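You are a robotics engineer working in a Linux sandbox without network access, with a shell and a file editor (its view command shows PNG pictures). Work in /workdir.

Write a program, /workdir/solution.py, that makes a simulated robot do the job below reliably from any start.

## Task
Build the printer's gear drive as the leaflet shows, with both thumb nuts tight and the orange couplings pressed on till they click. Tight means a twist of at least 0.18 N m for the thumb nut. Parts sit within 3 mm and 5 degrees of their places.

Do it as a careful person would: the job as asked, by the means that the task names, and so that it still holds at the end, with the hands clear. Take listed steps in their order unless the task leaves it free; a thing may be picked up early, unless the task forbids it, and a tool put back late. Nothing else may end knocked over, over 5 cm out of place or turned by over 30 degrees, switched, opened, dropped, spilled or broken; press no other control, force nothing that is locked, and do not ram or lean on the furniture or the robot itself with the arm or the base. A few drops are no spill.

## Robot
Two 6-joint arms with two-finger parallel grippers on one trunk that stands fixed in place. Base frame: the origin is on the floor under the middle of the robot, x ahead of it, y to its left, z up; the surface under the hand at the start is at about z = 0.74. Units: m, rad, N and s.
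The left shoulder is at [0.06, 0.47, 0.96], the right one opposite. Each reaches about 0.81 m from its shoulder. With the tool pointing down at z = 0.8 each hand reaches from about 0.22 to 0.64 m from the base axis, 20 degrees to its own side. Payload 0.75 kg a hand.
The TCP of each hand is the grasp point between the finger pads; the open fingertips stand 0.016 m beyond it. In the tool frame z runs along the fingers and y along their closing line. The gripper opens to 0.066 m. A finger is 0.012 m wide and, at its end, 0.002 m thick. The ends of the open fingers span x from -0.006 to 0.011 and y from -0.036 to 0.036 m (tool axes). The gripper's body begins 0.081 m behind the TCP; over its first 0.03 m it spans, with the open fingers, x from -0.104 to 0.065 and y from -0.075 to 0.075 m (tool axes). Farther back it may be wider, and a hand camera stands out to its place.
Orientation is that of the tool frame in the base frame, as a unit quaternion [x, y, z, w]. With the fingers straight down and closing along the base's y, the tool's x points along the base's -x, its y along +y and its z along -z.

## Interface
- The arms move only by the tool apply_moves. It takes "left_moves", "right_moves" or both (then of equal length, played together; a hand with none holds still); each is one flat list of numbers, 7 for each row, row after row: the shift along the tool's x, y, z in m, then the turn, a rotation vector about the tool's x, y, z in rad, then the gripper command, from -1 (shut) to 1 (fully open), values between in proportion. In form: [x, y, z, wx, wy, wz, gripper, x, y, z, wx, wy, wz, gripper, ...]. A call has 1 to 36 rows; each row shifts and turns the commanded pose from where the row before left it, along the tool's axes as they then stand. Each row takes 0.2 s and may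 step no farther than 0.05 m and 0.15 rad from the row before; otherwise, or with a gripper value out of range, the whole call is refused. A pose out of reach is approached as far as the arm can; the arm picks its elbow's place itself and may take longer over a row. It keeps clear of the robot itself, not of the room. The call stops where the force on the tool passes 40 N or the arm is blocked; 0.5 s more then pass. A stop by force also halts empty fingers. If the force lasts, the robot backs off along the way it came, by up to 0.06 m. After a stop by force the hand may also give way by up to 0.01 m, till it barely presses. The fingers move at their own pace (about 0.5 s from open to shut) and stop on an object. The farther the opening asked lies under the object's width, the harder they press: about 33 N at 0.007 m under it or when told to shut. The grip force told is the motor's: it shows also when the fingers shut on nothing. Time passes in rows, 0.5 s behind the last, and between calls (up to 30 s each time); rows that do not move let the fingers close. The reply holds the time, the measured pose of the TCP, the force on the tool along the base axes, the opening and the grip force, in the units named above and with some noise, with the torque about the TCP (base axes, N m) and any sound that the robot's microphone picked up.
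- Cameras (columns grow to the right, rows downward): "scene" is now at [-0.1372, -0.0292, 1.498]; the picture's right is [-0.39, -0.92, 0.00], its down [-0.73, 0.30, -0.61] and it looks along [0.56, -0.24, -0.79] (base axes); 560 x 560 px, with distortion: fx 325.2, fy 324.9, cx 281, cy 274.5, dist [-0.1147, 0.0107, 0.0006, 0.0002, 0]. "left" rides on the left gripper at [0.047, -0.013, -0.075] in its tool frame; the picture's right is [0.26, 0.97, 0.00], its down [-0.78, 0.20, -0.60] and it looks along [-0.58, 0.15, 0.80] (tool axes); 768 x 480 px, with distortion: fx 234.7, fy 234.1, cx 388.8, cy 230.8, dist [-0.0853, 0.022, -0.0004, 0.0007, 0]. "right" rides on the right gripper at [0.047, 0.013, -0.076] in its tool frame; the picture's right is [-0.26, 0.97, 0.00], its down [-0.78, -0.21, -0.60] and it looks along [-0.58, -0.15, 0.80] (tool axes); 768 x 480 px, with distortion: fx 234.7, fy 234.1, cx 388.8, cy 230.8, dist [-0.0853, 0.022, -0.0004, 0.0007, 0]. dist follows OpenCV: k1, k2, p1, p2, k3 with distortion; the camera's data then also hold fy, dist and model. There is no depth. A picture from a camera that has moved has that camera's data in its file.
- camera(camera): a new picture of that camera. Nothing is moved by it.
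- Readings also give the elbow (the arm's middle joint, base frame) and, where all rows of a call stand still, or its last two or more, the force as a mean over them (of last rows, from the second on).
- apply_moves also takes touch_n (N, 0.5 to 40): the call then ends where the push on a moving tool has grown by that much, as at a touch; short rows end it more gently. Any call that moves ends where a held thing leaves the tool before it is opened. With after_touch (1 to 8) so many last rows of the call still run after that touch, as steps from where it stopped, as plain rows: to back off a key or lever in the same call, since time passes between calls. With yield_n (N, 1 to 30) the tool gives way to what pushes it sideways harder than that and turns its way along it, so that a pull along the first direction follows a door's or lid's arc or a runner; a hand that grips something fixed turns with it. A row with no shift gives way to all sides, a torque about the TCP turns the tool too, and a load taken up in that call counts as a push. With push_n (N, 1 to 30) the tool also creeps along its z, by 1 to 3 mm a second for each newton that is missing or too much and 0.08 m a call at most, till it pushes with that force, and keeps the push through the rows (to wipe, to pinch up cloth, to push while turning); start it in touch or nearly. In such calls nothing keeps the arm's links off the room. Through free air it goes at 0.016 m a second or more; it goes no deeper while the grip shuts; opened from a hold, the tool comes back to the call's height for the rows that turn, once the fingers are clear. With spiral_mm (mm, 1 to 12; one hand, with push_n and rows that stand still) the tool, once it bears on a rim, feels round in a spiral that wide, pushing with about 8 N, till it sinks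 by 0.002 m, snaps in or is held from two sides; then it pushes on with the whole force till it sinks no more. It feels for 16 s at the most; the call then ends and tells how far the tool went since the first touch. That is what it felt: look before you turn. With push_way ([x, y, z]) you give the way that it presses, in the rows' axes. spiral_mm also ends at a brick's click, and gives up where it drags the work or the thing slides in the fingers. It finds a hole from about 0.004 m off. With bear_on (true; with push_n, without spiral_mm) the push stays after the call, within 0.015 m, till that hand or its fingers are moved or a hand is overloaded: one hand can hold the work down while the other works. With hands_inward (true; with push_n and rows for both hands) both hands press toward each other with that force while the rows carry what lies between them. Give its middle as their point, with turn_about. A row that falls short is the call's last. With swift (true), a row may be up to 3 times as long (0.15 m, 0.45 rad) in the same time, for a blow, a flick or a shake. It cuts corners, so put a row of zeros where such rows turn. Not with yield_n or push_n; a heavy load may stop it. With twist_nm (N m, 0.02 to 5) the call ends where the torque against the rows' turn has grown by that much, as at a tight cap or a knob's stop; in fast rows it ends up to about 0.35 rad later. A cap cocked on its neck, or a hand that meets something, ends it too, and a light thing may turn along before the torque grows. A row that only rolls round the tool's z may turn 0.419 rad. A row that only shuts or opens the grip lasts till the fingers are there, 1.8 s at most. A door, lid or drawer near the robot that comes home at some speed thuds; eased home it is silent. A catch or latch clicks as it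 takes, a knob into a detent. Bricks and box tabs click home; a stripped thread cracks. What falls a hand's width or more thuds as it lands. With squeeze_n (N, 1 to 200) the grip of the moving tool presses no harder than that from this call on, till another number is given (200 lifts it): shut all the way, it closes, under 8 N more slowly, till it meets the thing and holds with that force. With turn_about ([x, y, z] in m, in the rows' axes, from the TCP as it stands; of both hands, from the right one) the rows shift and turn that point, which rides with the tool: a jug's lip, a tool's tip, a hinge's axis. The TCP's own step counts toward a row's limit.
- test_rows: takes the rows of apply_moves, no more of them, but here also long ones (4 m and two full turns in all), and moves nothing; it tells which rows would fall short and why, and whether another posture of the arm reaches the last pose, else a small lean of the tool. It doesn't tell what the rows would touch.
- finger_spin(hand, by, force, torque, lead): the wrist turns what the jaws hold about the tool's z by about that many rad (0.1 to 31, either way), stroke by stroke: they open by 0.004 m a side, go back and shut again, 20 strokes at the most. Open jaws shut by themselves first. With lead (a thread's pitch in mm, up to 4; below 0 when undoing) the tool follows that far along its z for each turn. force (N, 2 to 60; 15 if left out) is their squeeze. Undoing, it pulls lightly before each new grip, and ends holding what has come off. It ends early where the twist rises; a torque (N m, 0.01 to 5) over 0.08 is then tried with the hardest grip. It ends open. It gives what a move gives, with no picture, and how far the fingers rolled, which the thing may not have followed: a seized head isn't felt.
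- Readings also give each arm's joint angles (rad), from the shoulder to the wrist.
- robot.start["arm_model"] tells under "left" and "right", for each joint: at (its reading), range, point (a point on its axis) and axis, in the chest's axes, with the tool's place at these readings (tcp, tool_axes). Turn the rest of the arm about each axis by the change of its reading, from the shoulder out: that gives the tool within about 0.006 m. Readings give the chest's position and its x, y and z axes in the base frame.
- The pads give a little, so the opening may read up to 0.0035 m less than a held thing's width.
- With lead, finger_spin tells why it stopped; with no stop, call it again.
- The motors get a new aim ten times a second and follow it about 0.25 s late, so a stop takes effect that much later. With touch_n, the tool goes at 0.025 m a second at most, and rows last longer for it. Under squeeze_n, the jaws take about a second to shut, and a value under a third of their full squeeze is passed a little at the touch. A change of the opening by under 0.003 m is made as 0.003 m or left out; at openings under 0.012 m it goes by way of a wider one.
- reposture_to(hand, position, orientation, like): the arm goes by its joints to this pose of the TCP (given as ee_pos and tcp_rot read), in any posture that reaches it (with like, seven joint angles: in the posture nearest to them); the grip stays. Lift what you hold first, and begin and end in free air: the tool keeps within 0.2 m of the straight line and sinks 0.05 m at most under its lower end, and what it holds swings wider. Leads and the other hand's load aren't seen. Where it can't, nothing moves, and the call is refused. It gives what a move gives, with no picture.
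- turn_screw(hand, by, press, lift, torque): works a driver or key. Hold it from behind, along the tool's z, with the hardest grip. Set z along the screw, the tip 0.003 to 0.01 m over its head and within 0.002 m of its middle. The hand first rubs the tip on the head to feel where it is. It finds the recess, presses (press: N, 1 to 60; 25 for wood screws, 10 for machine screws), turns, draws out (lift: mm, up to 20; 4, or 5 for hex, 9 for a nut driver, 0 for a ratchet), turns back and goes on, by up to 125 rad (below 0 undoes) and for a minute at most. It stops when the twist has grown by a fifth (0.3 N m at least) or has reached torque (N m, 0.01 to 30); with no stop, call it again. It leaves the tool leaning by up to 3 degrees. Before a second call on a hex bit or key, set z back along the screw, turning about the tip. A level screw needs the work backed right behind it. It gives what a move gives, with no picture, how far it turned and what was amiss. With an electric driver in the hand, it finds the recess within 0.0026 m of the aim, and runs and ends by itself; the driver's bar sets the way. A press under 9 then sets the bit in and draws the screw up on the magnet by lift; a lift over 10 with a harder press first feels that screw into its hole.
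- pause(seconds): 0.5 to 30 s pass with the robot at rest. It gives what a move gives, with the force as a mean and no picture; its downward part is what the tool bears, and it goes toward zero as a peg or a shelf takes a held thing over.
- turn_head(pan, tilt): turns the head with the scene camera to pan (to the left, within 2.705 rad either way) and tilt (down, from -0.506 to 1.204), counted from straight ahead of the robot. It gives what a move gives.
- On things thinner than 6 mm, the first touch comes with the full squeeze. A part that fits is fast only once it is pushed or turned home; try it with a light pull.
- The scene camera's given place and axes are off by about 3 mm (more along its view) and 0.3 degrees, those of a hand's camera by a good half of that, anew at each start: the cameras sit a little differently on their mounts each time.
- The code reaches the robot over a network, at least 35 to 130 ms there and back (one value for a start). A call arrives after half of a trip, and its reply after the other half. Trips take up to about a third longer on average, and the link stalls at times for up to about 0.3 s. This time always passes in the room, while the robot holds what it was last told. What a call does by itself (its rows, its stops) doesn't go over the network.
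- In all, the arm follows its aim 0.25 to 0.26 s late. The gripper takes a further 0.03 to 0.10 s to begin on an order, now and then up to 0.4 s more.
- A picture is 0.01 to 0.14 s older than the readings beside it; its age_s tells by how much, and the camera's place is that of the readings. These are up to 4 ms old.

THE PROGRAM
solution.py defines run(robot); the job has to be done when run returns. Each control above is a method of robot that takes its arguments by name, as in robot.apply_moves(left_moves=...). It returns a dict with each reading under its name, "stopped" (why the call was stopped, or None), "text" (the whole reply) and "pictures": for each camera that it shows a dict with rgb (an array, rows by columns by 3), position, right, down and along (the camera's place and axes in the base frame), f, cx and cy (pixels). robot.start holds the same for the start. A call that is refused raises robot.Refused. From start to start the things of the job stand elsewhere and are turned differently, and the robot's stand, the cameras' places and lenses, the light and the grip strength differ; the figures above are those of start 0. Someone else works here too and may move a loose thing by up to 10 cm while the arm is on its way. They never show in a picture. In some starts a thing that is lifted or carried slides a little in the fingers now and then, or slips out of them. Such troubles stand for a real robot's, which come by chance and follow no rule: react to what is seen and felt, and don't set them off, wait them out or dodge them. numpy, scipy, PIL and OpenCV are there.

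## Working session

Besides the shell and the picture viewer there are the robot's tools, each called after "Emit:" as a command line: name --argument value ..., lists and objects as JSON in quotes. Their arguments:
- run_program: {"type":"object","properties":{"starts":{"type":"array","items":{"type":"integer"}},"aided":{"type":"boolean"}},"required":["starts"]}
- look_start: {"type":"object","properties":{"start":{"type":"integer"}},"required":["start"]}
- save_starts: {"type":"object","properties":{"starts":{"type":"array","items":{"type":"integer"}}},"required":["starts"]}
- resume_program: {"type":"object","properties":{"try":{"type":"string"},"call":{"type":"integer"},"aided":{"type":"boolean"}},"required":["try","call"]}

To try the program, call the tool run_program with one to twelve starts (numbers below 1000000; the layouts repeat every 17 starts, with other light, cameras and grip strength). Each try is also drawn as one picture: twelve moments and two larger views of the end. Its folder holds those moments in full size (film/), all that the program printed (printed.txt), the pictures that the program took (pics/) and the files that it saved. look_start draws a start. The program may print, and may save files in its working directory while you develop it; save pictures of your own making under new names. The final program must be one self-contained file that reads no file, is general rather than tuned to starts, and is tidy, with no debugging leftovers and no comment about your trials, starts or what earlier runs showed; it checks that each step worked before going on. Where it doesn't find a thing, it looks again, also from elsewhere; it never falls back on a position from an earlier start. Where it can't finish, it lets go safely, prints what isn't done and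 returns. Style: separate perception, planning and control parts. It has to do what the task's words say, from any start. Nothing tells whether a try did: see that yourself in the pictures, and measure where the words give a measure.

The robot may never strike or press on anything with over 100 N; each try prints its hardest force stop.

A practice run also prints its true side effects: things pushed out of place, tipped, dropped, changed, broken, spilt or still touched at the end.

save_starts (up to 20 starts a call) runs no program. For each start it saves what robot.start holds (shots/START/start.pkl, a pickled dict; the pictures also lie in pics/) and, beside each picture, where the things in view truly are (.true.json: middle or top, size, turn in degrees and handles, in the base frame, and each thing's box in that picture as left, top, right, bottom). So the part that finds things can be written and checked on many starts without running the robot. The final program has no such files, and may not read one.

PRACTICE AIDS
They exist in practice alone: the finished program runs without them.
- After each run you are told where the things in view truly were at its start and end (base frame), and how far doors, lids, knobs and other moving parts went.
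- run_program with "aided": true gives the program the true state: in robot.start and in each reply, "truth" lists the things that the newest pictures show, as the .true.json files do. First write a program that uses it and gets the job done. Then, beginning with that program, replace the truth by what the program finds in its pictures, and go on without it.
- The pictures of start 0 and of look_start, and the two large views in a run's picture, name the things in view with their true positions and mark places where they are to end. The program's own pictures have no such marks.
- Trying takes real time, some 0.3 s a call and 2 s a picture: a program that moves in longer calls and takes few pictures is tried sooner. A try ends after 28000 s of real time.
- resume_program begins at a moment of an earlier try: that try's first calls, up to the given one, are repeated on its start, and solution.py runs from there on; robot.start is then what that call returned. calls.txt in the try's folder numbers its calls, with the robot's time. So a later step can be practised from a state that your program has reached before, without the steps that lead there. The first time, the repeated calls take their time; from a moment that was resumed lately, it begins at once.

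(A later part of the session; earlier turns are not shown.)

```bash
cd /workdir && cat src/85_steps.py
```

```text
class Assembly(Bench):
    """The leaflet's steps."""

    ATTEMPTS = 4
    # The wrist's strokes on a nut, in rad either side of its middle.
    STROKE_START, STROKE_END, MOST_STROKES = 2.9, 2.5, 15
    FAST_PACE, SLOW_PACE = 0.41, 0.17
    STARTING_PUSH = 6.0
    # The twist is read with the wrist's friction in it, so these lie well over the 0.18 N m that are asked for.
    TIGHT_TWIST, LEAST_TWIST = 0.38, 0.3

    def __init__(self, robot):
        super().__init__(robot)
        self.begun = set()

    # ---- bringing the plate within reach

    def place_plate(self):
        """Slides the plate, if need be, to where the right hand gets at all of it."""
        plan = plan_slide(self.chains, self.layout)
        if plan is None:
            raise Trouble("there is no room to slide the plate within reach")
        lane, in_way = plan
        if not lane:
            return
        print(' slide', (lane[-1] - self.layout.plate)[:2, 3] / MM, [p.kind.name for p in in_way])  # dev
        for part in in_way:
            self.bring_near(part, lane)
        for _ in range(3):
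            self.slide_plate(lane[-1])
            miss = pose_error(lane[-1], self.layout.plate)
            print(' slid', miss / MM)  # dev
            if np.linalg.norm(miss[:2]) < 12 * MM and plate_in_reach(self.chains["right"], self.layout.plate, 8 * MM):
                return
        raise Trouble("the plate did not follow the hand")

    def slide_plate(self, goal):
        arm = self.use("right")
        stance = handle_stance(arm.chain, self.layout)
        if stance is None:
            raise Trouble("the plate is out of reach")
        middle = np.r_[np.mean([seat.place for seat in HANDLE_SEATS], axis=0), 0] * MM
        arm.travel(raised(stance.on(HANDLE, transform(self.layout.plate, middle)), 45 * MM), rest=2,
                   opening=HANDLE.grip_width + APPROACH_PLAY)
        plate = self.locate_plate(arm.look())
        self.close_on(arm, HANDLE, stance.on(HANDLE, transform(plate, middle)))
        start = arm.pose
        end = goal @ inverse(self.layout.plate) @ start
        count = int(np.ceil(np.linalg.norm(pose_error(end, start)[:3]) / (12 * MM)))
        for share in np.r_[1:count + 1, count] / count:
            arm.move(blend(start, end, share), step=6 * MM)
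            print('   drag', pose_error(blend(start, end, share), arm.pose) / MM, arm.force, (arm.aim - arm.told.pose(arm.joints))[:3, 3] / MM)  # dev
        moved = arm.pose @ inverse(start) @ self.layout.plate
        self.layout.plate = level_pose(*moved[:2, 3], PLATE_Z, yaw_of(moved))
        arm.ease()
        arm.set_opening(HANDLE.grip_width + APPROACH_PLAY)
        arm.move(raised(arm.pose, 70 * MM), rest=2)
        self.locate_plate(arm.look(), roughly_known=True)

    # ---- round parts onto their pins

    def stance_at(self, seat):
        stance = seat_stance(self.chains["right"], self.layout, seat)
        if stance is None:
            raise Trouble(f"the place of the {seat.name} is out of reach")
        return stance

    def engage(self, seat, stages):
        """Threads the held part onto its pin. Gives the frame of the pin's top, and the hand's heading.

        Each stage names a depth to aim for, and the least depth that shows that the pin is in the bore."""
        hold, arm = self.hold, self.hold.arm
        stance = self.stance_at(seat)
        self.begun.add(seat)
        top = make_pose(np.r_[seat.place, seat.pin_top] * MM)
        arm.travel(raised(hold.tool_at(self.layout.plate @ top, stance.heading), 24 * MM))
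        for _ in range(4):
            arm.move(raised(hold.tool_at(self.layout.plate @ top, stance.heading), 14 * MM), rest=2)
            view = arm.look()
            self.check_hold(view)
            pin = self.locate_plate(view) @ top
            over = hold.tool_at(pin, stance.heading)
            for height in np.array([8, 5.5, 4, 3]) * MM:
                arm.move(raised(over, height))
                if height < 6 * MM and np.linalg.norm(hold.offset_from(pin)[:2]) < 0.7 * MM:
                    break
            for depth, least in stages:
                before = hold.offset_from(pin)  # dev
                arm.move(raised(over, -depth), step=3 * MM)
                print('   engage', before / MM, hold.offset_from(pin) / MM, arm.force)  # dev
                if hold.offset_from(pin)[2] > -least:
                    break
            else:
                return pin, stance.heading
            dev_look(self, top)  # dev
            arm.move(raised(arm.pose, 14 * MM + depth))
        raise Trouble(f"the {seat.name} did not find its pin")

    def check_hold(self, view):
        hold = self.hold
        expected = inverse(hold.arm.calibration.mount) @ hold.pose
        fit = fit_held(view, hold.kind, expected)
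        slip = np.linalg.norm(fit.pose[:3, 3] - expected[:3, 3])
        print('   hold', fit.inliers, fit.expected, (hold.arm.calibration.mount @ fit.pose - hold.pose)[:3, 3] / MM, hold.arm.opening / MM)  # dev
        if fit.support < 0.3 or slip > 1.2 * MM:
            raise Trouble(f"the {hold.kind.name} has slid in the fingers")

    def inspect(self, seat):
        """Looks at a seat from above. Gives the plate's pose as seen from there if a part is on the pin, else None."""
        arm, kind = self.use("right"), seat.kind
        grip = self.stance_at(seat).on(kind, (self.layout.plate @ seat.pose)[:3, 3])
        for height in (30 * MM, 60 * MM):
            arm.travel(raised(grip, kind.height - kind.tip_height * MM + height), rest=2,
                       opening=kind.grip_width + APPROACH_PLAY)
            view = arm.look()
            plate = self.locate_plate(view)
            filled = seat_is_filled(view, plate, seat)
            if filled is not None:
                return plate if filled else None
        raise Trouble(f"the place of the {seat.name} cannot be seen")

    def left_on(self, seat):
        """Like inspect, for a step that is begun anew: its part may have stayed on the pin."""
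        return self.inspect(seat) if seat in self.begun else None

    def confirm(self, seat):
        if self.inspect(seat) is None:
            raise Trouble(f"the {seat.name} is not on its pin")
        self.layout.filled.append(seat)

    def set_on_pin(self, seat):
        """A spacer or a gear: down its pin, turning it to and fro where its teeth meet others."""
        if self.left_on(seat) is not None:
            return self.confirm(seat)
        self.fetch(seat.kind)
        hold, arm = self.hold, self.hold.arm
        pin, heading = self.engage(seat, [(3.5 * MM, 1 * MM), (8 * MM, 4.5 * MM)])
        bottom = (seat.foot - seat.pin_top) * MM
        for level in np.linspace(-8 * MM, bottom + 0.5 * MM, int(-bottom / (7 * MM)) + 1)[1:]:
            arm.move(raised(hold.tool_at(pin, heading), level), step=3 * MM)
            print('   down', level / MM, hold.offset_from(pin) / MM, arm.force)  # dev
            for turn in (0.12, -0.12, 0.25, -0.25, 0.12, -0.12):
                if hold.offset_from(pin)[2] < level + 2.5 * MM:
                    break
                arm.move(raised(hold.tool_at(pin, heading + turn), hold.offset_from(pin)[2] - MM))
                print('   mesh', turn, hold.offset_from(pin) / MM, arm.force, arm.twist)  # dev
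            if hold.offset_from(pin)[2] > level + 2.5 * MM:
                raise Trouble(f"the {seat.name} does not go down its pin")
        self.let_go(RELEASE_PLAY)
        self.confirm(seat)

    # ---- the cover

    def put_on_cover(self):
        self.fetch_cover()
        hold, arm = self.hold, self.hold.arm

        def over(plate, height, aside=0.0):
            return plate @ COVER_SEAT @ make_pose((0, aside, height)) @ inverse(hold.pose)

        camera_side = np.sign((inverse(hold.pose) @ arm.calibration.mount)[1, 3])
        for _ in range(3):
            arm.travel(over(self.layout.plate, 30 * MM, -camera_side * 50 * MM), rest=2)
            view = arm.look()
            self.check_cover_hold(view)
            plate = self.locate_plate(view)
            arm.move(over(plate, 24 * MM), step=0.02, rest=2)
            view = arm.look()
            self.check_cover_hold(view)
            dev_plate(self, view, plate)  # dev
            seat = plate @ COVER_SEAT
            for height in np.array([19, 17, 16, 15]) * MM:
                arm.move(over(plate, height))
                print('   over', to_twist(inverse(seat) @ arm.pose @ hold.pose) / MM)  # dev
                if height < 18 * MM and np.linalg.norm(hold.offset_from(seat)[:2]) < 0.6 * MM:
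                    break
            if all(self.work_cover_down(seat, level * MM) for level in (6, 0)):
                break
            dev_look(self, COVER_SEAT)  # dev
            arm.move(raised(arm.pose, 30 * MM), step=0.01)
        else:
            raise Trouble("the cover did not find the pins")
        arm.ease()
        self.let_go(FULL_OPENING)
        self.layout.covered = True
        arm.move(raised(arm.pose, 50 * MM), rest=2)
        view = arm.look()
        seat = self.locate_plate(view) @ COVER_SEAT
        cover = self.locate_cover(view, seat, 2 * MM, 0.02, (6, 3, 2, 2))

    def work_cover_down(self, seat, level):
        """Lowers the cover to that height over its seat, rubbing it about where it stands on a pin."""
        hold, arm = self.hold, self.hold.arm
        rubs = [(0, 0, 0), (0, 2, 0), (0, -2, 0), (2, 0, 0), (-2, 0, 0), (0, 0, 1), (0, 0, -1),
                (2, 2, 0), (-2, -2, 0), (2, -2, 0), (-2, 2, 0)]
        for number, (x, y, yaw) in enumerate(rubs):
            height = hold.offset_from(seat)[2] - 0.5 * MM if number else level
            arm.move(seat @ level_pose(x * MM, y * MM, height, yaw * DEG) @ inverse(hold.pose), step=3 * MM)
            print('   lower', level / MM, to_twist(inverse(seat) @ arm.pose @ hold.pose) / MM, arm.force)  # dev
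            if hold.offset_from(seat)[2] < level + 3 * MM:
                return True
        return False

    # ---- the thumb nuts

    def screw_on(self, seat):
        """Starts a nut on its stud, and runs it down with strokes of the wrist till it is tight."""
        arm, plate = self.use("right"), self.left_on(seat)
        if plate is None:
            self.fetch(NUT)
            rest = self.start_nut(seat)
            to_go = self.hold.offset_from(rest)[2]
            tight = self.turn_nut(self.FAST_PACE)
            arm.push(self.STARTING_PUSH * UP, rest[:3, 3])
            to_go -= THREAD_PITCH
        else:
            rest, to_go, tight = plate @ seat.pose, 2 * MM, False
            self.close_on(arm, NUT, self.stance_at(seat).on(NUT, rest[:3, 3] + UP * to_go))
            self.hold = Hold(arm, NUT, inverse(arm.pose) @ raised(rest, to_go), None)
            arm.ease()
        for _ in range(self.MOST_STROKES):
            print('   stroke', to_go / MM, self.hold.offset_from(rest) / MM, arm.force, arm.twist, arm.opening / MM, tight)  # dev
            if tight:
                break
            self.regrip_nut(max(to_go, 0) + MM - self.hold.offset_from(rest)[2])
            tight = self.turn_nut(self.FAST_PACE if to_go > 2.5 * MM else self.SLOW_PACE)
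            to_go -= (arm.joints[5] + self.STROKE_START) / (2 * np.pi) * THREAD_PITCH
        if not tight or to_go > 3 * MM:
            raise Trouble(f"the {seat.name} did not run down its thread")
        self.let_go(APPROACH_PLAY)
        self.confirm(seat)

    def start_nut(self, seat):
        """Turns the nut backward on its stud under a light push, so that it settles. Gives its final frame."""
        hold, arm = self.hold, self.hold.arm
        for _ in range(3):
            stud, _ = self.engage(seat, [(4.5 * MM, 0.5 * MM)])
            dev_look(self, make_pose(np.r_[seat.place, seat.pin_top] * MM))  # dev
            arm.ease()
            arm.push(-self.STARTING_PUSH * UP, stud[:3, 3])
            arm.roll(-self.STROKE_START - arm.joints[5])
            offset = hold.offset_from(stud)
            print('   started', offset / MM, arm.force)  # dev
            if offset[2] < -1.5 * MM and np.linalg.norm(offset[:2]) < 7 * MM:
                hold.refuge = None
                return raised(stud, (seat.foot - seat.pin_top) * MM)
            arm.ease()
            arm.move(raised(arm.pose, 20 * MM))
        raise Trouble(f"the {seat.name} did not settle on its stud")

    def regrip_nut(self, rise):
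        """Lets the nut go, turns the wrist back and takes it again, that much higher."""
        arm = self.hold.arm
        wanted = arm.pose[:3, 3] + UP * rise
        arm.set_opening(NUT.grip_width + APPROACH_PLAY)
        arm.roll(-self.STROKE_START - arm.joints[5])
        miss = wanted - arm.pose[:3, 3]
        print('   regrip', miss / MM)  # dev
        if np.abs(miss).max() > 1.5 * MM:
            arm.nudge(0.7 * miss)
        arm.set_opening(0)
        if abs(arm.opening + PAD_GIVE - NUT.grip_width) > 4 * MM:
            raise Trouble("the nut came off its stud")

    def turn_nut(self, pace):
        """One stroke of the wrist. Tells whether the nut became tight in it."""
        arm = self.hold.arm
        while arm.joints[5] < self.STROKE_END - 0.15:
            if not arm.roll(self.STROKE_END - arm.joints[5], pace, THREAD_PITCH, twist_nm=0.1):
                break
            twists = []
            while len(twists) < 14 and arm.joints[5] < self.STROKE_START and (len(twists) < 4 or twists[-1] > 0.15):
                arm.roll(0.035)
                twists.append(arm.twist)
                print('   nip', arm.joints[5], arm.twist, arm.opening / MM)  # dev
                if len(twists) > 1 and min(twists[-2:]) > self.TIGHT_TWIST:
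                    return True
            if len(twists) > 4 and np.median(twists[-5:]) > self.LEAST_TWIST:
                return True
        return False

    # ---- the couplings

    def press_on(self, seat):
        """Presses a coupling onto its shaft till it clicks: in the grip, or else from above with the shut fingers."""
        arm, plate = self.use("right"), self.left_on(seat)
        if plate is None:
            self.fetch(COUPLING)
            shaft, _ = self.engage(seat, [(5 * MM, 0.8 * MM)])
            self.hold.refuge = None
            clicked = self.press_till_click(shaft[:3, 3], DEV_FORCE or 23)
            self.let_go(RELEASE_PLAY)
            if clicked:
                return self.confirm(seat)
            plate = self.inspect(seat)
            if plate is None:
                raise Trouble(f"the {seat.name} is not on its shaft")
        top = (plate @ seat.pose)[:3, 3] + UP * (COUPLING.height + 3 * MM)
        goal = self.stance_at(seat).on(COUPLING, top - UP * COUPLING.tip_height * MM)
        arm.set_opening(0)
        for height in (12 * MM, 6 * MM, 3 * MM, -MM):
            arm.move(raised(goal, height), step=5 * MM)
            print('   onto', pose_error(goal, arm.pose)[:3] / MM, arm.force)  # dev
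        clicked = self.press_till_click(top, 32)
        arm.move(raised(arm.pose, 20 * MM))
        if not clicked:
            raise Trouble(f"the {seat.name} did not click")
        self.confirm(seat)

    def press_till_click(self, point, most_force):
        arm, clicked = self.arms["right"], False
        for _ in range(14):
            arm.push(-3.5 * UP, point)
            print('   press', (arm.pose[:3, 3] - point) / MM, arm.force, arm.heard)  # dev
            clicked = "snap" in arm.heard or "click" in arm.heard
            if clicked or arm.force[2] > most_force:
                break
        arm.ease()
        return clicked

    # ---- the whole

    def attempt(self, name, step, *arguments):
        """Runs a step. After trouble it frees the hands, looks the table over again and begins the step anew."""
        for number in range(self.ATTEMPTS):
            try:
                if number or self.layout is None:
                    self.survey()
                    dev_layout(self)  # dev
                print(name, self.arms['right'].reading['clock'])  # dev
                return step(*arguments)
            except Trouble as trouble:
                print(f"{name}: {trouble}")
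                print("TROUBLE", self.arms["right"].reading["clock"])  # dev
                self.free_hands()
        raise Trouble(f"{name} failed {self.ATTEMPTS} times")

    def steps(self):
        return ([("bringing the plate within reach", self.place_plate)]
                + [(seat.name, self.set_on_pin, seat) for seat in PINNED_SEATS]
                + [("cover", self.put_on_cover)]
                + [(seat.name, self.screw_on, seat) for seat in NUT_SEATS]
                + [(seat.name, self.press_on, seat) for seat in COUPLING_SEATS])


def run(robot):
    assembly = Assembly(robot)
    steps = assembly.steps()
    steps = dev_resume(assembly, robot, steps)  # dev
    try:
        while steps:
            dev_mark(assembly, steps)  # dev
            assembly.attempt(*steps[0])
            del steps[0]
    except Trouble as trouble:
        print(f"Stopped: {trouble}. Not done: {'; '.join(step[0] for step in steps)}.")
    for arm in assembly.arms.values():
        arm.park()
    dev_mark(assembly, steps)  # dev
```

```bash
cd /workdir && cat src/70_arm.py src/80_job.py
```

```text
# =============================================================================
# Control: one arm with its gripper and camera
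# =============================================================================

class Arm:
    """Moves one arm to true poses in the room, in spite of its soft joints and the offsets in its readings."""

    ROW_SHIFT = 0.049
    ROW_TURN = 0.12
    MAX_ROWS = 36
    # How far the aim of each joint has to lead it before the joint gives way to friction.
    SLACK = np.array([2.5, 13.0, 5.0, 2.5, 2.5, 2.0]) * 1e-3
    STIFFNESS = np.array([43, 265, 227, 10.4, 37, 10.4])

    def __init__(self, robot, side):
        self.robot, self.side = robot, side
        start = robot.start
        chest = make_pose(start["chest position"], nearest_rotation(np.transpose(start["chest axes"])))
        self.told = Chain(start["arm_model"][side], chest)
        self._take(start)
        mount = inverse(self.told.pose(self.joints)) @ View(start["pictures"][side]).read_pose
        self.calibration = Calibration(self.told, mount)
        self.grip = 1.0
        self.sag = np.zeros(6)
        self._lose_aim()

    # ---- readings

    def _take(self, reading):
        """Keeps a reading. The joint angles are made finer by the tool's position, which is told more exactly."""
        self.reading = reading
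        joints = np.array(reading[self.side + "_joint angles"])[Chain.JOINTS]
        pose, jacobian = self.told.forward(joints)
        miss = np.array(reading[self.side + "_ee_pos"]) - pose[:3, 3]
        rows = jacobian[:3]
        self.joints = joints + rows.T @ np.linalg.solve(rows @ rows.T + 0.01 * np.eye(3), miss)

    @property
    def chain(self):
        return self.calibration.chain

    @property
    def pose(self):
        return self.chain.pose(self.joints)

    @property
    def opening(self):
        return self.reading[self.side + "_width"]

    @property
    def force(self):
        return np.array(self.reading[self.side + "_wrist_force"])

    @property
    def twist(self):
        """The torque that resists a clockwise turn of the hand, as seen from above."""
        return self.reading[self.side + "_wrist_torque"][2]

    @property
    def heard(self):
        return str(self.reading.get("heard") or "")

    def view_of(self, picture):
        view = View(picture)
        pose, jacobian = self.told.forward(self.joints)
        miss = pose_error(view.read_pose @ inverse(self.calibration.told_mount), pose)
        view.joints = self.joints + np.linalg.solve(jacobian.T @ jacobian + 1e-4 * np.eye(6), jacobian.T @ miss)
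        self.calibration.place(view)
        tool = inverse(self.calibration.mount)
        view.hidden = view.silhouette([transform(tool, solid) for solid in finger_solids(self.opening)], 3)
        return view

    def look(self):
        view = self.view_of(self.robot.camera(camera=self.side)["pictures"][self.side])
        self.joints = view.joints
        return view

    # ---- motion

    def _send(self, aims, **options):
        """Runs rows that take the aim through the given poses, which count in the readings' frame."""
        for first in range(0, len(aims), self.MAX_ROWS):
            rows = []
            for aim in aims[first:first + self.MAX_ROWS]:
                rows += [*to_twist(inverse(self.aim) @ aim), self.grip]
                self.aim = aim
            self._take(self.robot.apply_moves(**{self.side + "_moves": [float(x) for x in rows]}, **options))
            if self.reading["stopped"]:
                self._lose_aim()
                if "torque grew" not in self.reading["stopped"]:
                    raise Trouble(f"the {self.side} arm {self.reading['stopped']}")
                break
        return self.reading["stopped"]

    def _lose_aim(self):
        """After a call that chose its own end, the aim lies where the tool is."""
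        self.aim = self.told.pose(self.joints)
        self.lead = np.zeros(6)

    @property
    def _bias(self):
        """How far each joint's aim lies from the joint, apart from its lead."""
        return self.told.solve(self.aim, self.joints) - self.joints - self.lead

    def _steps(self, start, end, step):
        change = to_twist(inverse(start) @ end)
        count = max(np.linalg.norm(change[:3]) / step, np.linalg.norm(change[3:]) / self.ROW_TURN)
        count = max(1, int(np.ceil(count - 1e-6)))
        return [blend(start, end, (k + 1) / count) for k in range(count)]

    def _set_grip(self, opening):
        self.grip = float(np.clip(2 * opening / FULL_OPENING - 1, -1, 1))

    def move(self, *poses, step=0.035, rest=0, opening=None, **options):
        """Goes through the poses in straight lines, leading each joint by its slack."""
        if opening is not None:
            self._set_grip(opening)
        aims, start, joints, bias = [], self.pose, self.joints, self._bias
        for pose in poses:
            for waypoint in self._steps(start, pose, step):
                following = self.chain.solve(waypoint, joints)
                self.lead = np.clip(self.lead + 12 * (following - joints), -self.SLACK, self.SLACK)
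                joints = following
                aims += self._steps((aims or [self.aim])[-1], self.told.pose(joints + self.lead + bias), self.ROW_SHIFT)
            start = pose
        return self._send(aims + aims[-1:] * rest, **options)

    def travel(self, goal, height=TRAVEL_Z, **options):
        """Rises, swings over to the goal by its joints, so that the wrist never winds up, and sinks to it."""
        first, last = (self.chain.within_reach(at_height(pose, max(pose[2, 3], height))) for pose in (self.pose, goal))
        begin = self.chain.solve(first, self.joints)
        end = self.chain.posture(last)
        fine = [at_height(self.chain.pose(begin + share * (end - begin)), first[2, 3] + share * (last - first)[2, 3])
                for share in np.linspace(0, 1, 61)]
        path = [first] if first[2, 3] > self.pose[2, 3] + 2 * MM else []
        for pose, following in zip(fine, fine[1:]):
            if len(self._steps((path or [first])[-1], following, 0.035)) > 1:
                path.append(pose)
        self.move(*path, last, *([goal] if goal[2, 3] < last[2, 3] - MM else []), **options)
        self.sag = self._bias

    def park(self):
        if np.linalg.norm(pose_error(PARKED[self.side], self.pose)[:3]) > 0.04:
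            self.travel(PARKED[self.side])

    def ease(self):
        """Takes the aim back to where it would hold the hand in free air, so that the hand no longer presses."""
        self.lead = np.zeros(6)
        self._send(self._steps(self.aim, self.told.pose(self.joints + self.sag), 0.02))

    def nudge(self, shift):
        """Shifts the aim alone. The joints creep after it once they are busy."""
        self._send([shifted(self.aim, shift)])

    def settle(self, pose, tolerance=0.7 * MM, height_tolerance=1.0 * MM, tries=4):
        """Creeps up on a pose close by till the tool's readings agree with it."""
        for _ in range(tries):
            miss = pose[:3, 3] - self.pose[:3, 3]
            if np.linalg.norm(miss[:2]) < tolerance and abs(miss[2]) < height_tolerance:
                return True
            self.move(pose)
        return False

    def set_opening(self, opening, **options):
        self._set_grip(opening)
        return self._send([self.aim], **options)

    def push(self, force, point):
        """Presses harder by that force at a point, without sliding sideways: each joint leads by its share."""
        jacobian = self.told.forward(self.joints)[1]
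        wrench = np.r_[force, np.cross(point - self.pose[:3, 3], force)]
        aim = self.told.solve(self.aim, self.joints) + jacobian.T @ wrench / self.STIFFNESS
        return self._send(self._steps(self.aim, self.told.pose(aim), 2 * MM))

    def roll(self, angle, pace=0.41, pitch=0.0, **options):
        """Turns the last joint, clockwise as seen from above, and follows a thread of that pitch."""
        count = int(np.ceil(abs(angle) / pace))
        turns = angle * np.arange(1, count + 1) / count
        return self._send([raised(self.aim, -pitch * turn / (2 * np.pi)) @ level_pose(0, 0, 0, turn) for turn in turns],
                          **options)
# =============================================================================
# The job
# =============================================================================

@dataclass
class Hold:
    """What a hand holds: its kind, its pose in the tool's frame, and the hand's lean to it.

    The refuge is a pose of the tool at which it can be put down. Without one it is let go where it is."""
    arm: Arm
    kind: Kind
    pose: np.ndarray
    refuge: np.ndarray
    lean: float = 0.0

    def tool_at(self, frame, heading):
        """The tool's pose that puts a round part at the frame, with the camera facing the heading."""
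        natural = make_pose(axes=hand_axes(heading, self.lean)) @ self.pose
        return frame @ level_pose(0, 0, 0, yaw_of(natural) - yaw_of(frame)) @ inverse(self.pose)

    def offset_from(self, frame):
        """Where the held thing is, in the frame."""
        return (inverse(frame) @ self.arm.pose @ self.pose)[:3, 3]


class Bench:
    """Looks the table over, and takes up and puts down what stands on it."""

    BEARING_FORCE = 9.0

    def __init__(self, robot):
        self.arms = {side: Arm(robot, side) for side in ("right", "left")}
        self.layout = None
        self.hold = None

    @property
    def chains(self):
        return {side: arm.chain for side, arm in self.arms.items()}

    def use(self, side):
        """Gives one arm, with the other out of its way."""
        self.arms["left" if side == "right" else "right"].park()
        return self.arms[side]

    # ---- looking

    def look_from(self, side, poses):
        arm, views = self.use(side), []
        for pose in poses:
            arm.travel(pose, rest=2, opening=FULL_OPENING)
            views.append(arm.look())
        return views

    def first_survey(self):
        """Calibrates both arms on the plate, and maps the table."""
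        plate, views = None, []
        for side, arm in self.arms.items():
            wide = self.look_from(side, SURVEY[side])
            calibration = arm.calibration
            calibration.finger_mount, _ = locate_fingers(wide, calibration.told_mount, arm.opening)
            calibration.adopt(calibration.values)
            for some in (wide[:2], wide[:1], wide[1:2], wide):
                plate = find_sheet(some, PLATE_HALF, PLATE_Z) if plate is None else plate
            if plate is None:
                raise Trouble("the plate is not in sight")
            close = self.look_from(side, plate_looks(arm.chain, side, plate))
            found = calibrate(calibration, close + wide)
            if found is None:
                raise Trouble(f"the {side} camera's pictures of the plate do not agree")
            print('cal', side, calibration.values / DEG, found[:2, 3] / MM, yaw_of(found) / DEG)  # dev
            plate = found if side == "right" else plate
            views += wide + close
        plate = turned_to_mark(views, plate, PINION)
        if plate is None:
            raise Trouble("the plate's pinion is not in sight")
        self.layout = Layout(plate, None, [], [])
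        map_mat(self.layout, views, with_cover=True)

    def survey(self):
        """Maps the table anew, as things may have been moved or dropped."""
        if self.layout is None:
            return self.first_survey()
        views = self.look_from("left", SURVEY["left"]) + self.look_from("right", SURVEY["right"])
        plate = find_plate(views, self.layout.plate)
        if plate is None:
            raise Trouble("the plate is not in sight")
        self.layout.plate = plate
        for view in self.look_from("right", plate_looks(self.chains["right"], "right", plate)[:2]):
            self.locate_plate(view, roughly_known=True)
            views.append(view)
        map_mat(self.layout, views, with_cover=not self.layout.covered)

    def clutter(self, view):
        """The mask of all that may hide the plate's edges in a picture: what is on it, and what is in the hand."""
        layout, hold = self.layout, self.hold
        things = [(seat.kind, layout.plate @ seat.pose) for seat in layout.filled]
        if layout.covered:
            things.append((COVER, layout.plate @ COVER_SEAT))
        if hold:
            things.append((hold.kind, view.pose @ inverse(hold.arm.calibration.mount) @ hold.pose))
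        return view.mask_of([solid for kind, pose in things
                             for solid in (cover_solids(pose) if kind is COVER else stack_solids(kind, pose))], 4)

    def locate_plate(self, view, roughly_known=False):
        """The plate's pose as this picture has it, which is the truest for a hand in this posture."""
        guess, mask = inverse(view.pose) @ self.layout.plate, self.clutter(view)
        if roughly_known:
            fit = fit_plate(view, guess, spread_information([0.02, 0.02, 0.003], [0.02, 0.02, 0.15]),
                            (30, 20, 12, 6, 3, 2, 2), mask)
        else:
            fit = fit_plate(view, guess, spread_information([0.004, 0.004, 0.002], [0.008, 0.008, 0.02]),
                            (10, 6, 3, 2, 2), mask)
        plate = view.pose @ fit.pose
        print('   plate', fit.inliers, fit.expected, to_twist(inverse(self.layout.plate) @ plate) / MM)  # dev
        if fit.inliers < 30 or fit.support < 0.6:
            raise Trouble("the plate is not where it was")
        self.layout.plate = level_pose(*plate[:2, 3], PLATE_Z, yaw_of(plate))
        return plate

    # ---- taking up and putting down

    @staticmethod
    def close_on(arm, kind, goal, way=UP):
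        """Lowers the open fingers to the goal and shuts them on a thing of that kind."""
        for height in (12 * MM, 4 * MM, 0):
            arm.move(shifted(goal, way * height))
            if arm.pose[2, 3] > goal[2, 3] + height + 7 * MM:
                raise Trouble(f"the fingers met something above the {kind.name}")
        opening = arm.opening
        for height in (0, 2.5 * MM):
            arm.settle(shifted(goal, way * height))
            print('   at', pose_error(goal, arm.pose) / MM, arm.force)  # dev
            arm.set_opening(0)
            print('   shut', arm.opening / MM)  # dev
            width = arm.opening + PAD_GIVE
            if abs(width - kind.grip_width) < 2.5 * MM:
                return
            arm.set_opening(opening)
            if width < kind.grip_width:
                break
        raise Trouble(f"the fingers shut to {width / MM:.0f} mm, which does not fit the {kind.name}")

    def pick_up(self, side, part, stance):
        arm, kind = self.use(side), part.kind
        print(' pick', side, kind.name, part.place / MM, stance.heading / DEG, stance.lean / DEG, stance.clearance / MM, arm.reading['clock'])  # dev
        way = stance.way_out(kind, part.place)
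        above = way * (kind.height - kind.tip_height * MM + 25 * MM)
        arm.travel(shifted(stance.on(kind, part.pose[:3, 3]), above), rest=2, opening=kind.grip_width + APPROACH_PLAY)
        place = locate_part(arm.look(), part, self.layout.solids())
        if place is None:
            raise Trouble(f"the {kind.name} is not where it was seen")
        part.place = place
        self.close_on(arm, kind, stance.on(kind, part.pose[:3, 3]), way)
        self.hold = Hold(arm, kind, inverse(arm.pose) @ part.pose, arm.pose, stance.lean)
        self.layout.parts.remove(part)
        if side == "right" and stance.lean == 0:
            view = arm.look()
            outline = fit_silhouette(view, view.off_mat, kind, inverse(view.pose) @ part.pose, (6, 3, 2))
            fit = fit_held(view, kind, outline.pose)
            print('   held', self.hold.pose[:3, 3] / MM, outline.inliers, outline.expected, (arm.calibration.mount @ outline.pose)[:3, 3] / MM, fit.inliers, fit.expected, (arm.calibration.mount @ fit.pose)[:3, 3] / MM)  # dev
            self.hold.pose = arm.calibration.mount @ fit.pose
        arm.move(shifted(arm.pose, above))

    def put_down(self):
        """Lowers what is held at its refuge till the mat bears it, and lets go."""
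        hold, arm = self.hold, self.hold.arm
        arm.travel(raised(hold.refuge, 25 * MM))
        for height in np.array([15, 11, 8, 5, 2.5, 0.5]) * MM:
            arm.move(raised(hold.refuge, height))
            if arm.pose[2, 3] > hold.refuge[2, 3] + height + 1.5 * MM and arm.force[2] > self.BEARING_FORCE:
                arm.ease()
                break
        print('   put', hold.refuge[:2, 3] / MM, pose_error(hold.refuge, arm.pose)[:3] / MM, arm.force, arm.opening / MM)  # dev
        stands = arm.pose @ hold.pose
        if hold.kind is COVER:
            self.layout.cover = level_pose(*stands[:2, 3], TABLE_Z + COVER_THICKNESS, yaw_of(stands))
        else:
            self.layout.parts.append(Part(hold.kind, stands[:2, 3]))
        self.let_go(APPROACH_PLAY)

    def let_go(self, play):
        """Opens the fingers by that play, and raises them clear of what they held."""
        arm, kind = self.hold.arm, self.hold.kind
        arm.set_opening(kind.grip_width + play)
        self.hold = None
        arm.move(raised(arm.pose, kind.height - kind.tip_height * MM + 15 * MM), step=0.02)

    def bring_near(self, part, lane=()):
        """Stands a part where the right hand can take it upright, clear of the plate's lane."""
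        transfer = plan_transfer(self.chains, self.layout, part, lane)
        if transfer is None:
            raise Trouble(f"no hand gets at the {part.kind.name}")
        self.pick_up(transfer.side, part, transfer.take)
        self.hold.refuge = self.hold.tool_at(make_pose(transfer.spot), transfer.put.heading)
        self.put_down()

    def fetch(self, kind):
        """Takes a part of that kind upright into the right hand."""
        for _ in range(3):
            parts = [part for part in self.layout.parts if part.kind is kind]
            if not parts:
                raise Trouble(f"no {kind.name} is in sight")
            for part in parts:
                stance = upright_stance(self.chains["right"], self.layout, part)
                if stance:
                    return self.pick_up("right", part, stance)
            self.bring_near(max(parts, key=lambda part: fetching_room(self.chains, self.layout, part)))
        raise Trouble(f"the {kind.name} could not be brought within reach")

    @staticmethod
    def locate_cover(view, guess, shift, turn, reaches):
        """The cover's pose in the room, from a picture and a guess that may be off by that shift and turn."""
        fit = fit_cover(view, inverse(view.pose) @ guess, spread_information(shift, turn), reaches)
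        print('   cover', fit.inliers, fit.expected, to_twist(inverse(guess) @ view.pose @ fit.pose) / MM)  # dev
        if fit.inliers < 25 or fit.support < 0.4:
            raise Trouble("the cover is not where it should be")
        return view.pose @ fit.pose

    def fetch_cover(self):
        """Takes the cover across its flanges into the right hand."""
        arm, layout = self.use("right"), self.layout
        if layout.cover is None:
            raise Trouble("the cover is not in sight")
        stance = cover_stance(arm.chain, layout)
        if stance is None:
            raise Trouble("the hand does not get at the cover")
        print(' take cover', layout.cover[:2, 3] / MM, stance.heading / DEG, stance.clearance / MM, arm.reading['clock'])  # dev
        turn = stance.heading - yaw_of(layout.cover)
        for height, reaches in ((70 * MM, (14, 8, 4, 2, 2)), (25 * MM, (6, 3, 2, 2))):
            arm.travel(raised(cover_grip(layout.cover, turn), height), height=0 if height < 0.05 else TRAVEL_Z, rest=2,
                       opening=FULL_OPENING)
            layout.cover = self.locate_cover(arm.look(), layout.cover, [0.01, 0.01, 1e-5], [1e-4, 1e-4, 0.05], reaches)
        self.close_on(arm, COVER, cover_grip(layout.cover, turn))
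        self.hold = Hold(arm, COVER, inverse(arm.pose) @ layout.cover, arm.pose)
        layout.cover = None
        self.check_cover_hold(arm.look(), [0.003, 0.003, 0.001], [0.003, 0.003, 0.03])
        arm.move(raised(arm.pose, 30 * MM), step=0.015)

    def check_cover_hold(self, view, shift=1.5 * MM, turn=(0.005, 0.02, 0.01)):
        """Sees how the cover lies in the fingers."""
        hold = self.hold
        tool = view.pose @ inverse(hold.arm.calibration.mount)
        hold.pose = inverse(tool) @ self.locate_cover(view, tool @ hold.pose, shift, turn, (6, 3, 2, 2))

    def free_hands(self):
        """After trouble: puts down what is still held, and raises the hands."""
        hold = self.hold
        if hold:
            hold.arm.ease()
            if hold.arm.opening < hold.kind.grip_width - 6 * MM:
                self.hold = None
            elif hold.refuge is None:
                self.let_go(RELEASE_PLAY)
            else:
                self.put_down()
        for arm in self.arms.values():
            if arm.pose[2, 3] < TRAVEL_Z - 0.01:
                arm.ease()
                arm.set_opening(max(arm.opening + RELEASE_PLAY, 0.02) if arm.grip == -1 else arm.opening)
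                arm.move(arm.chain.within_reach(at_height(arm.pose, TRAVEL_Z)))
```

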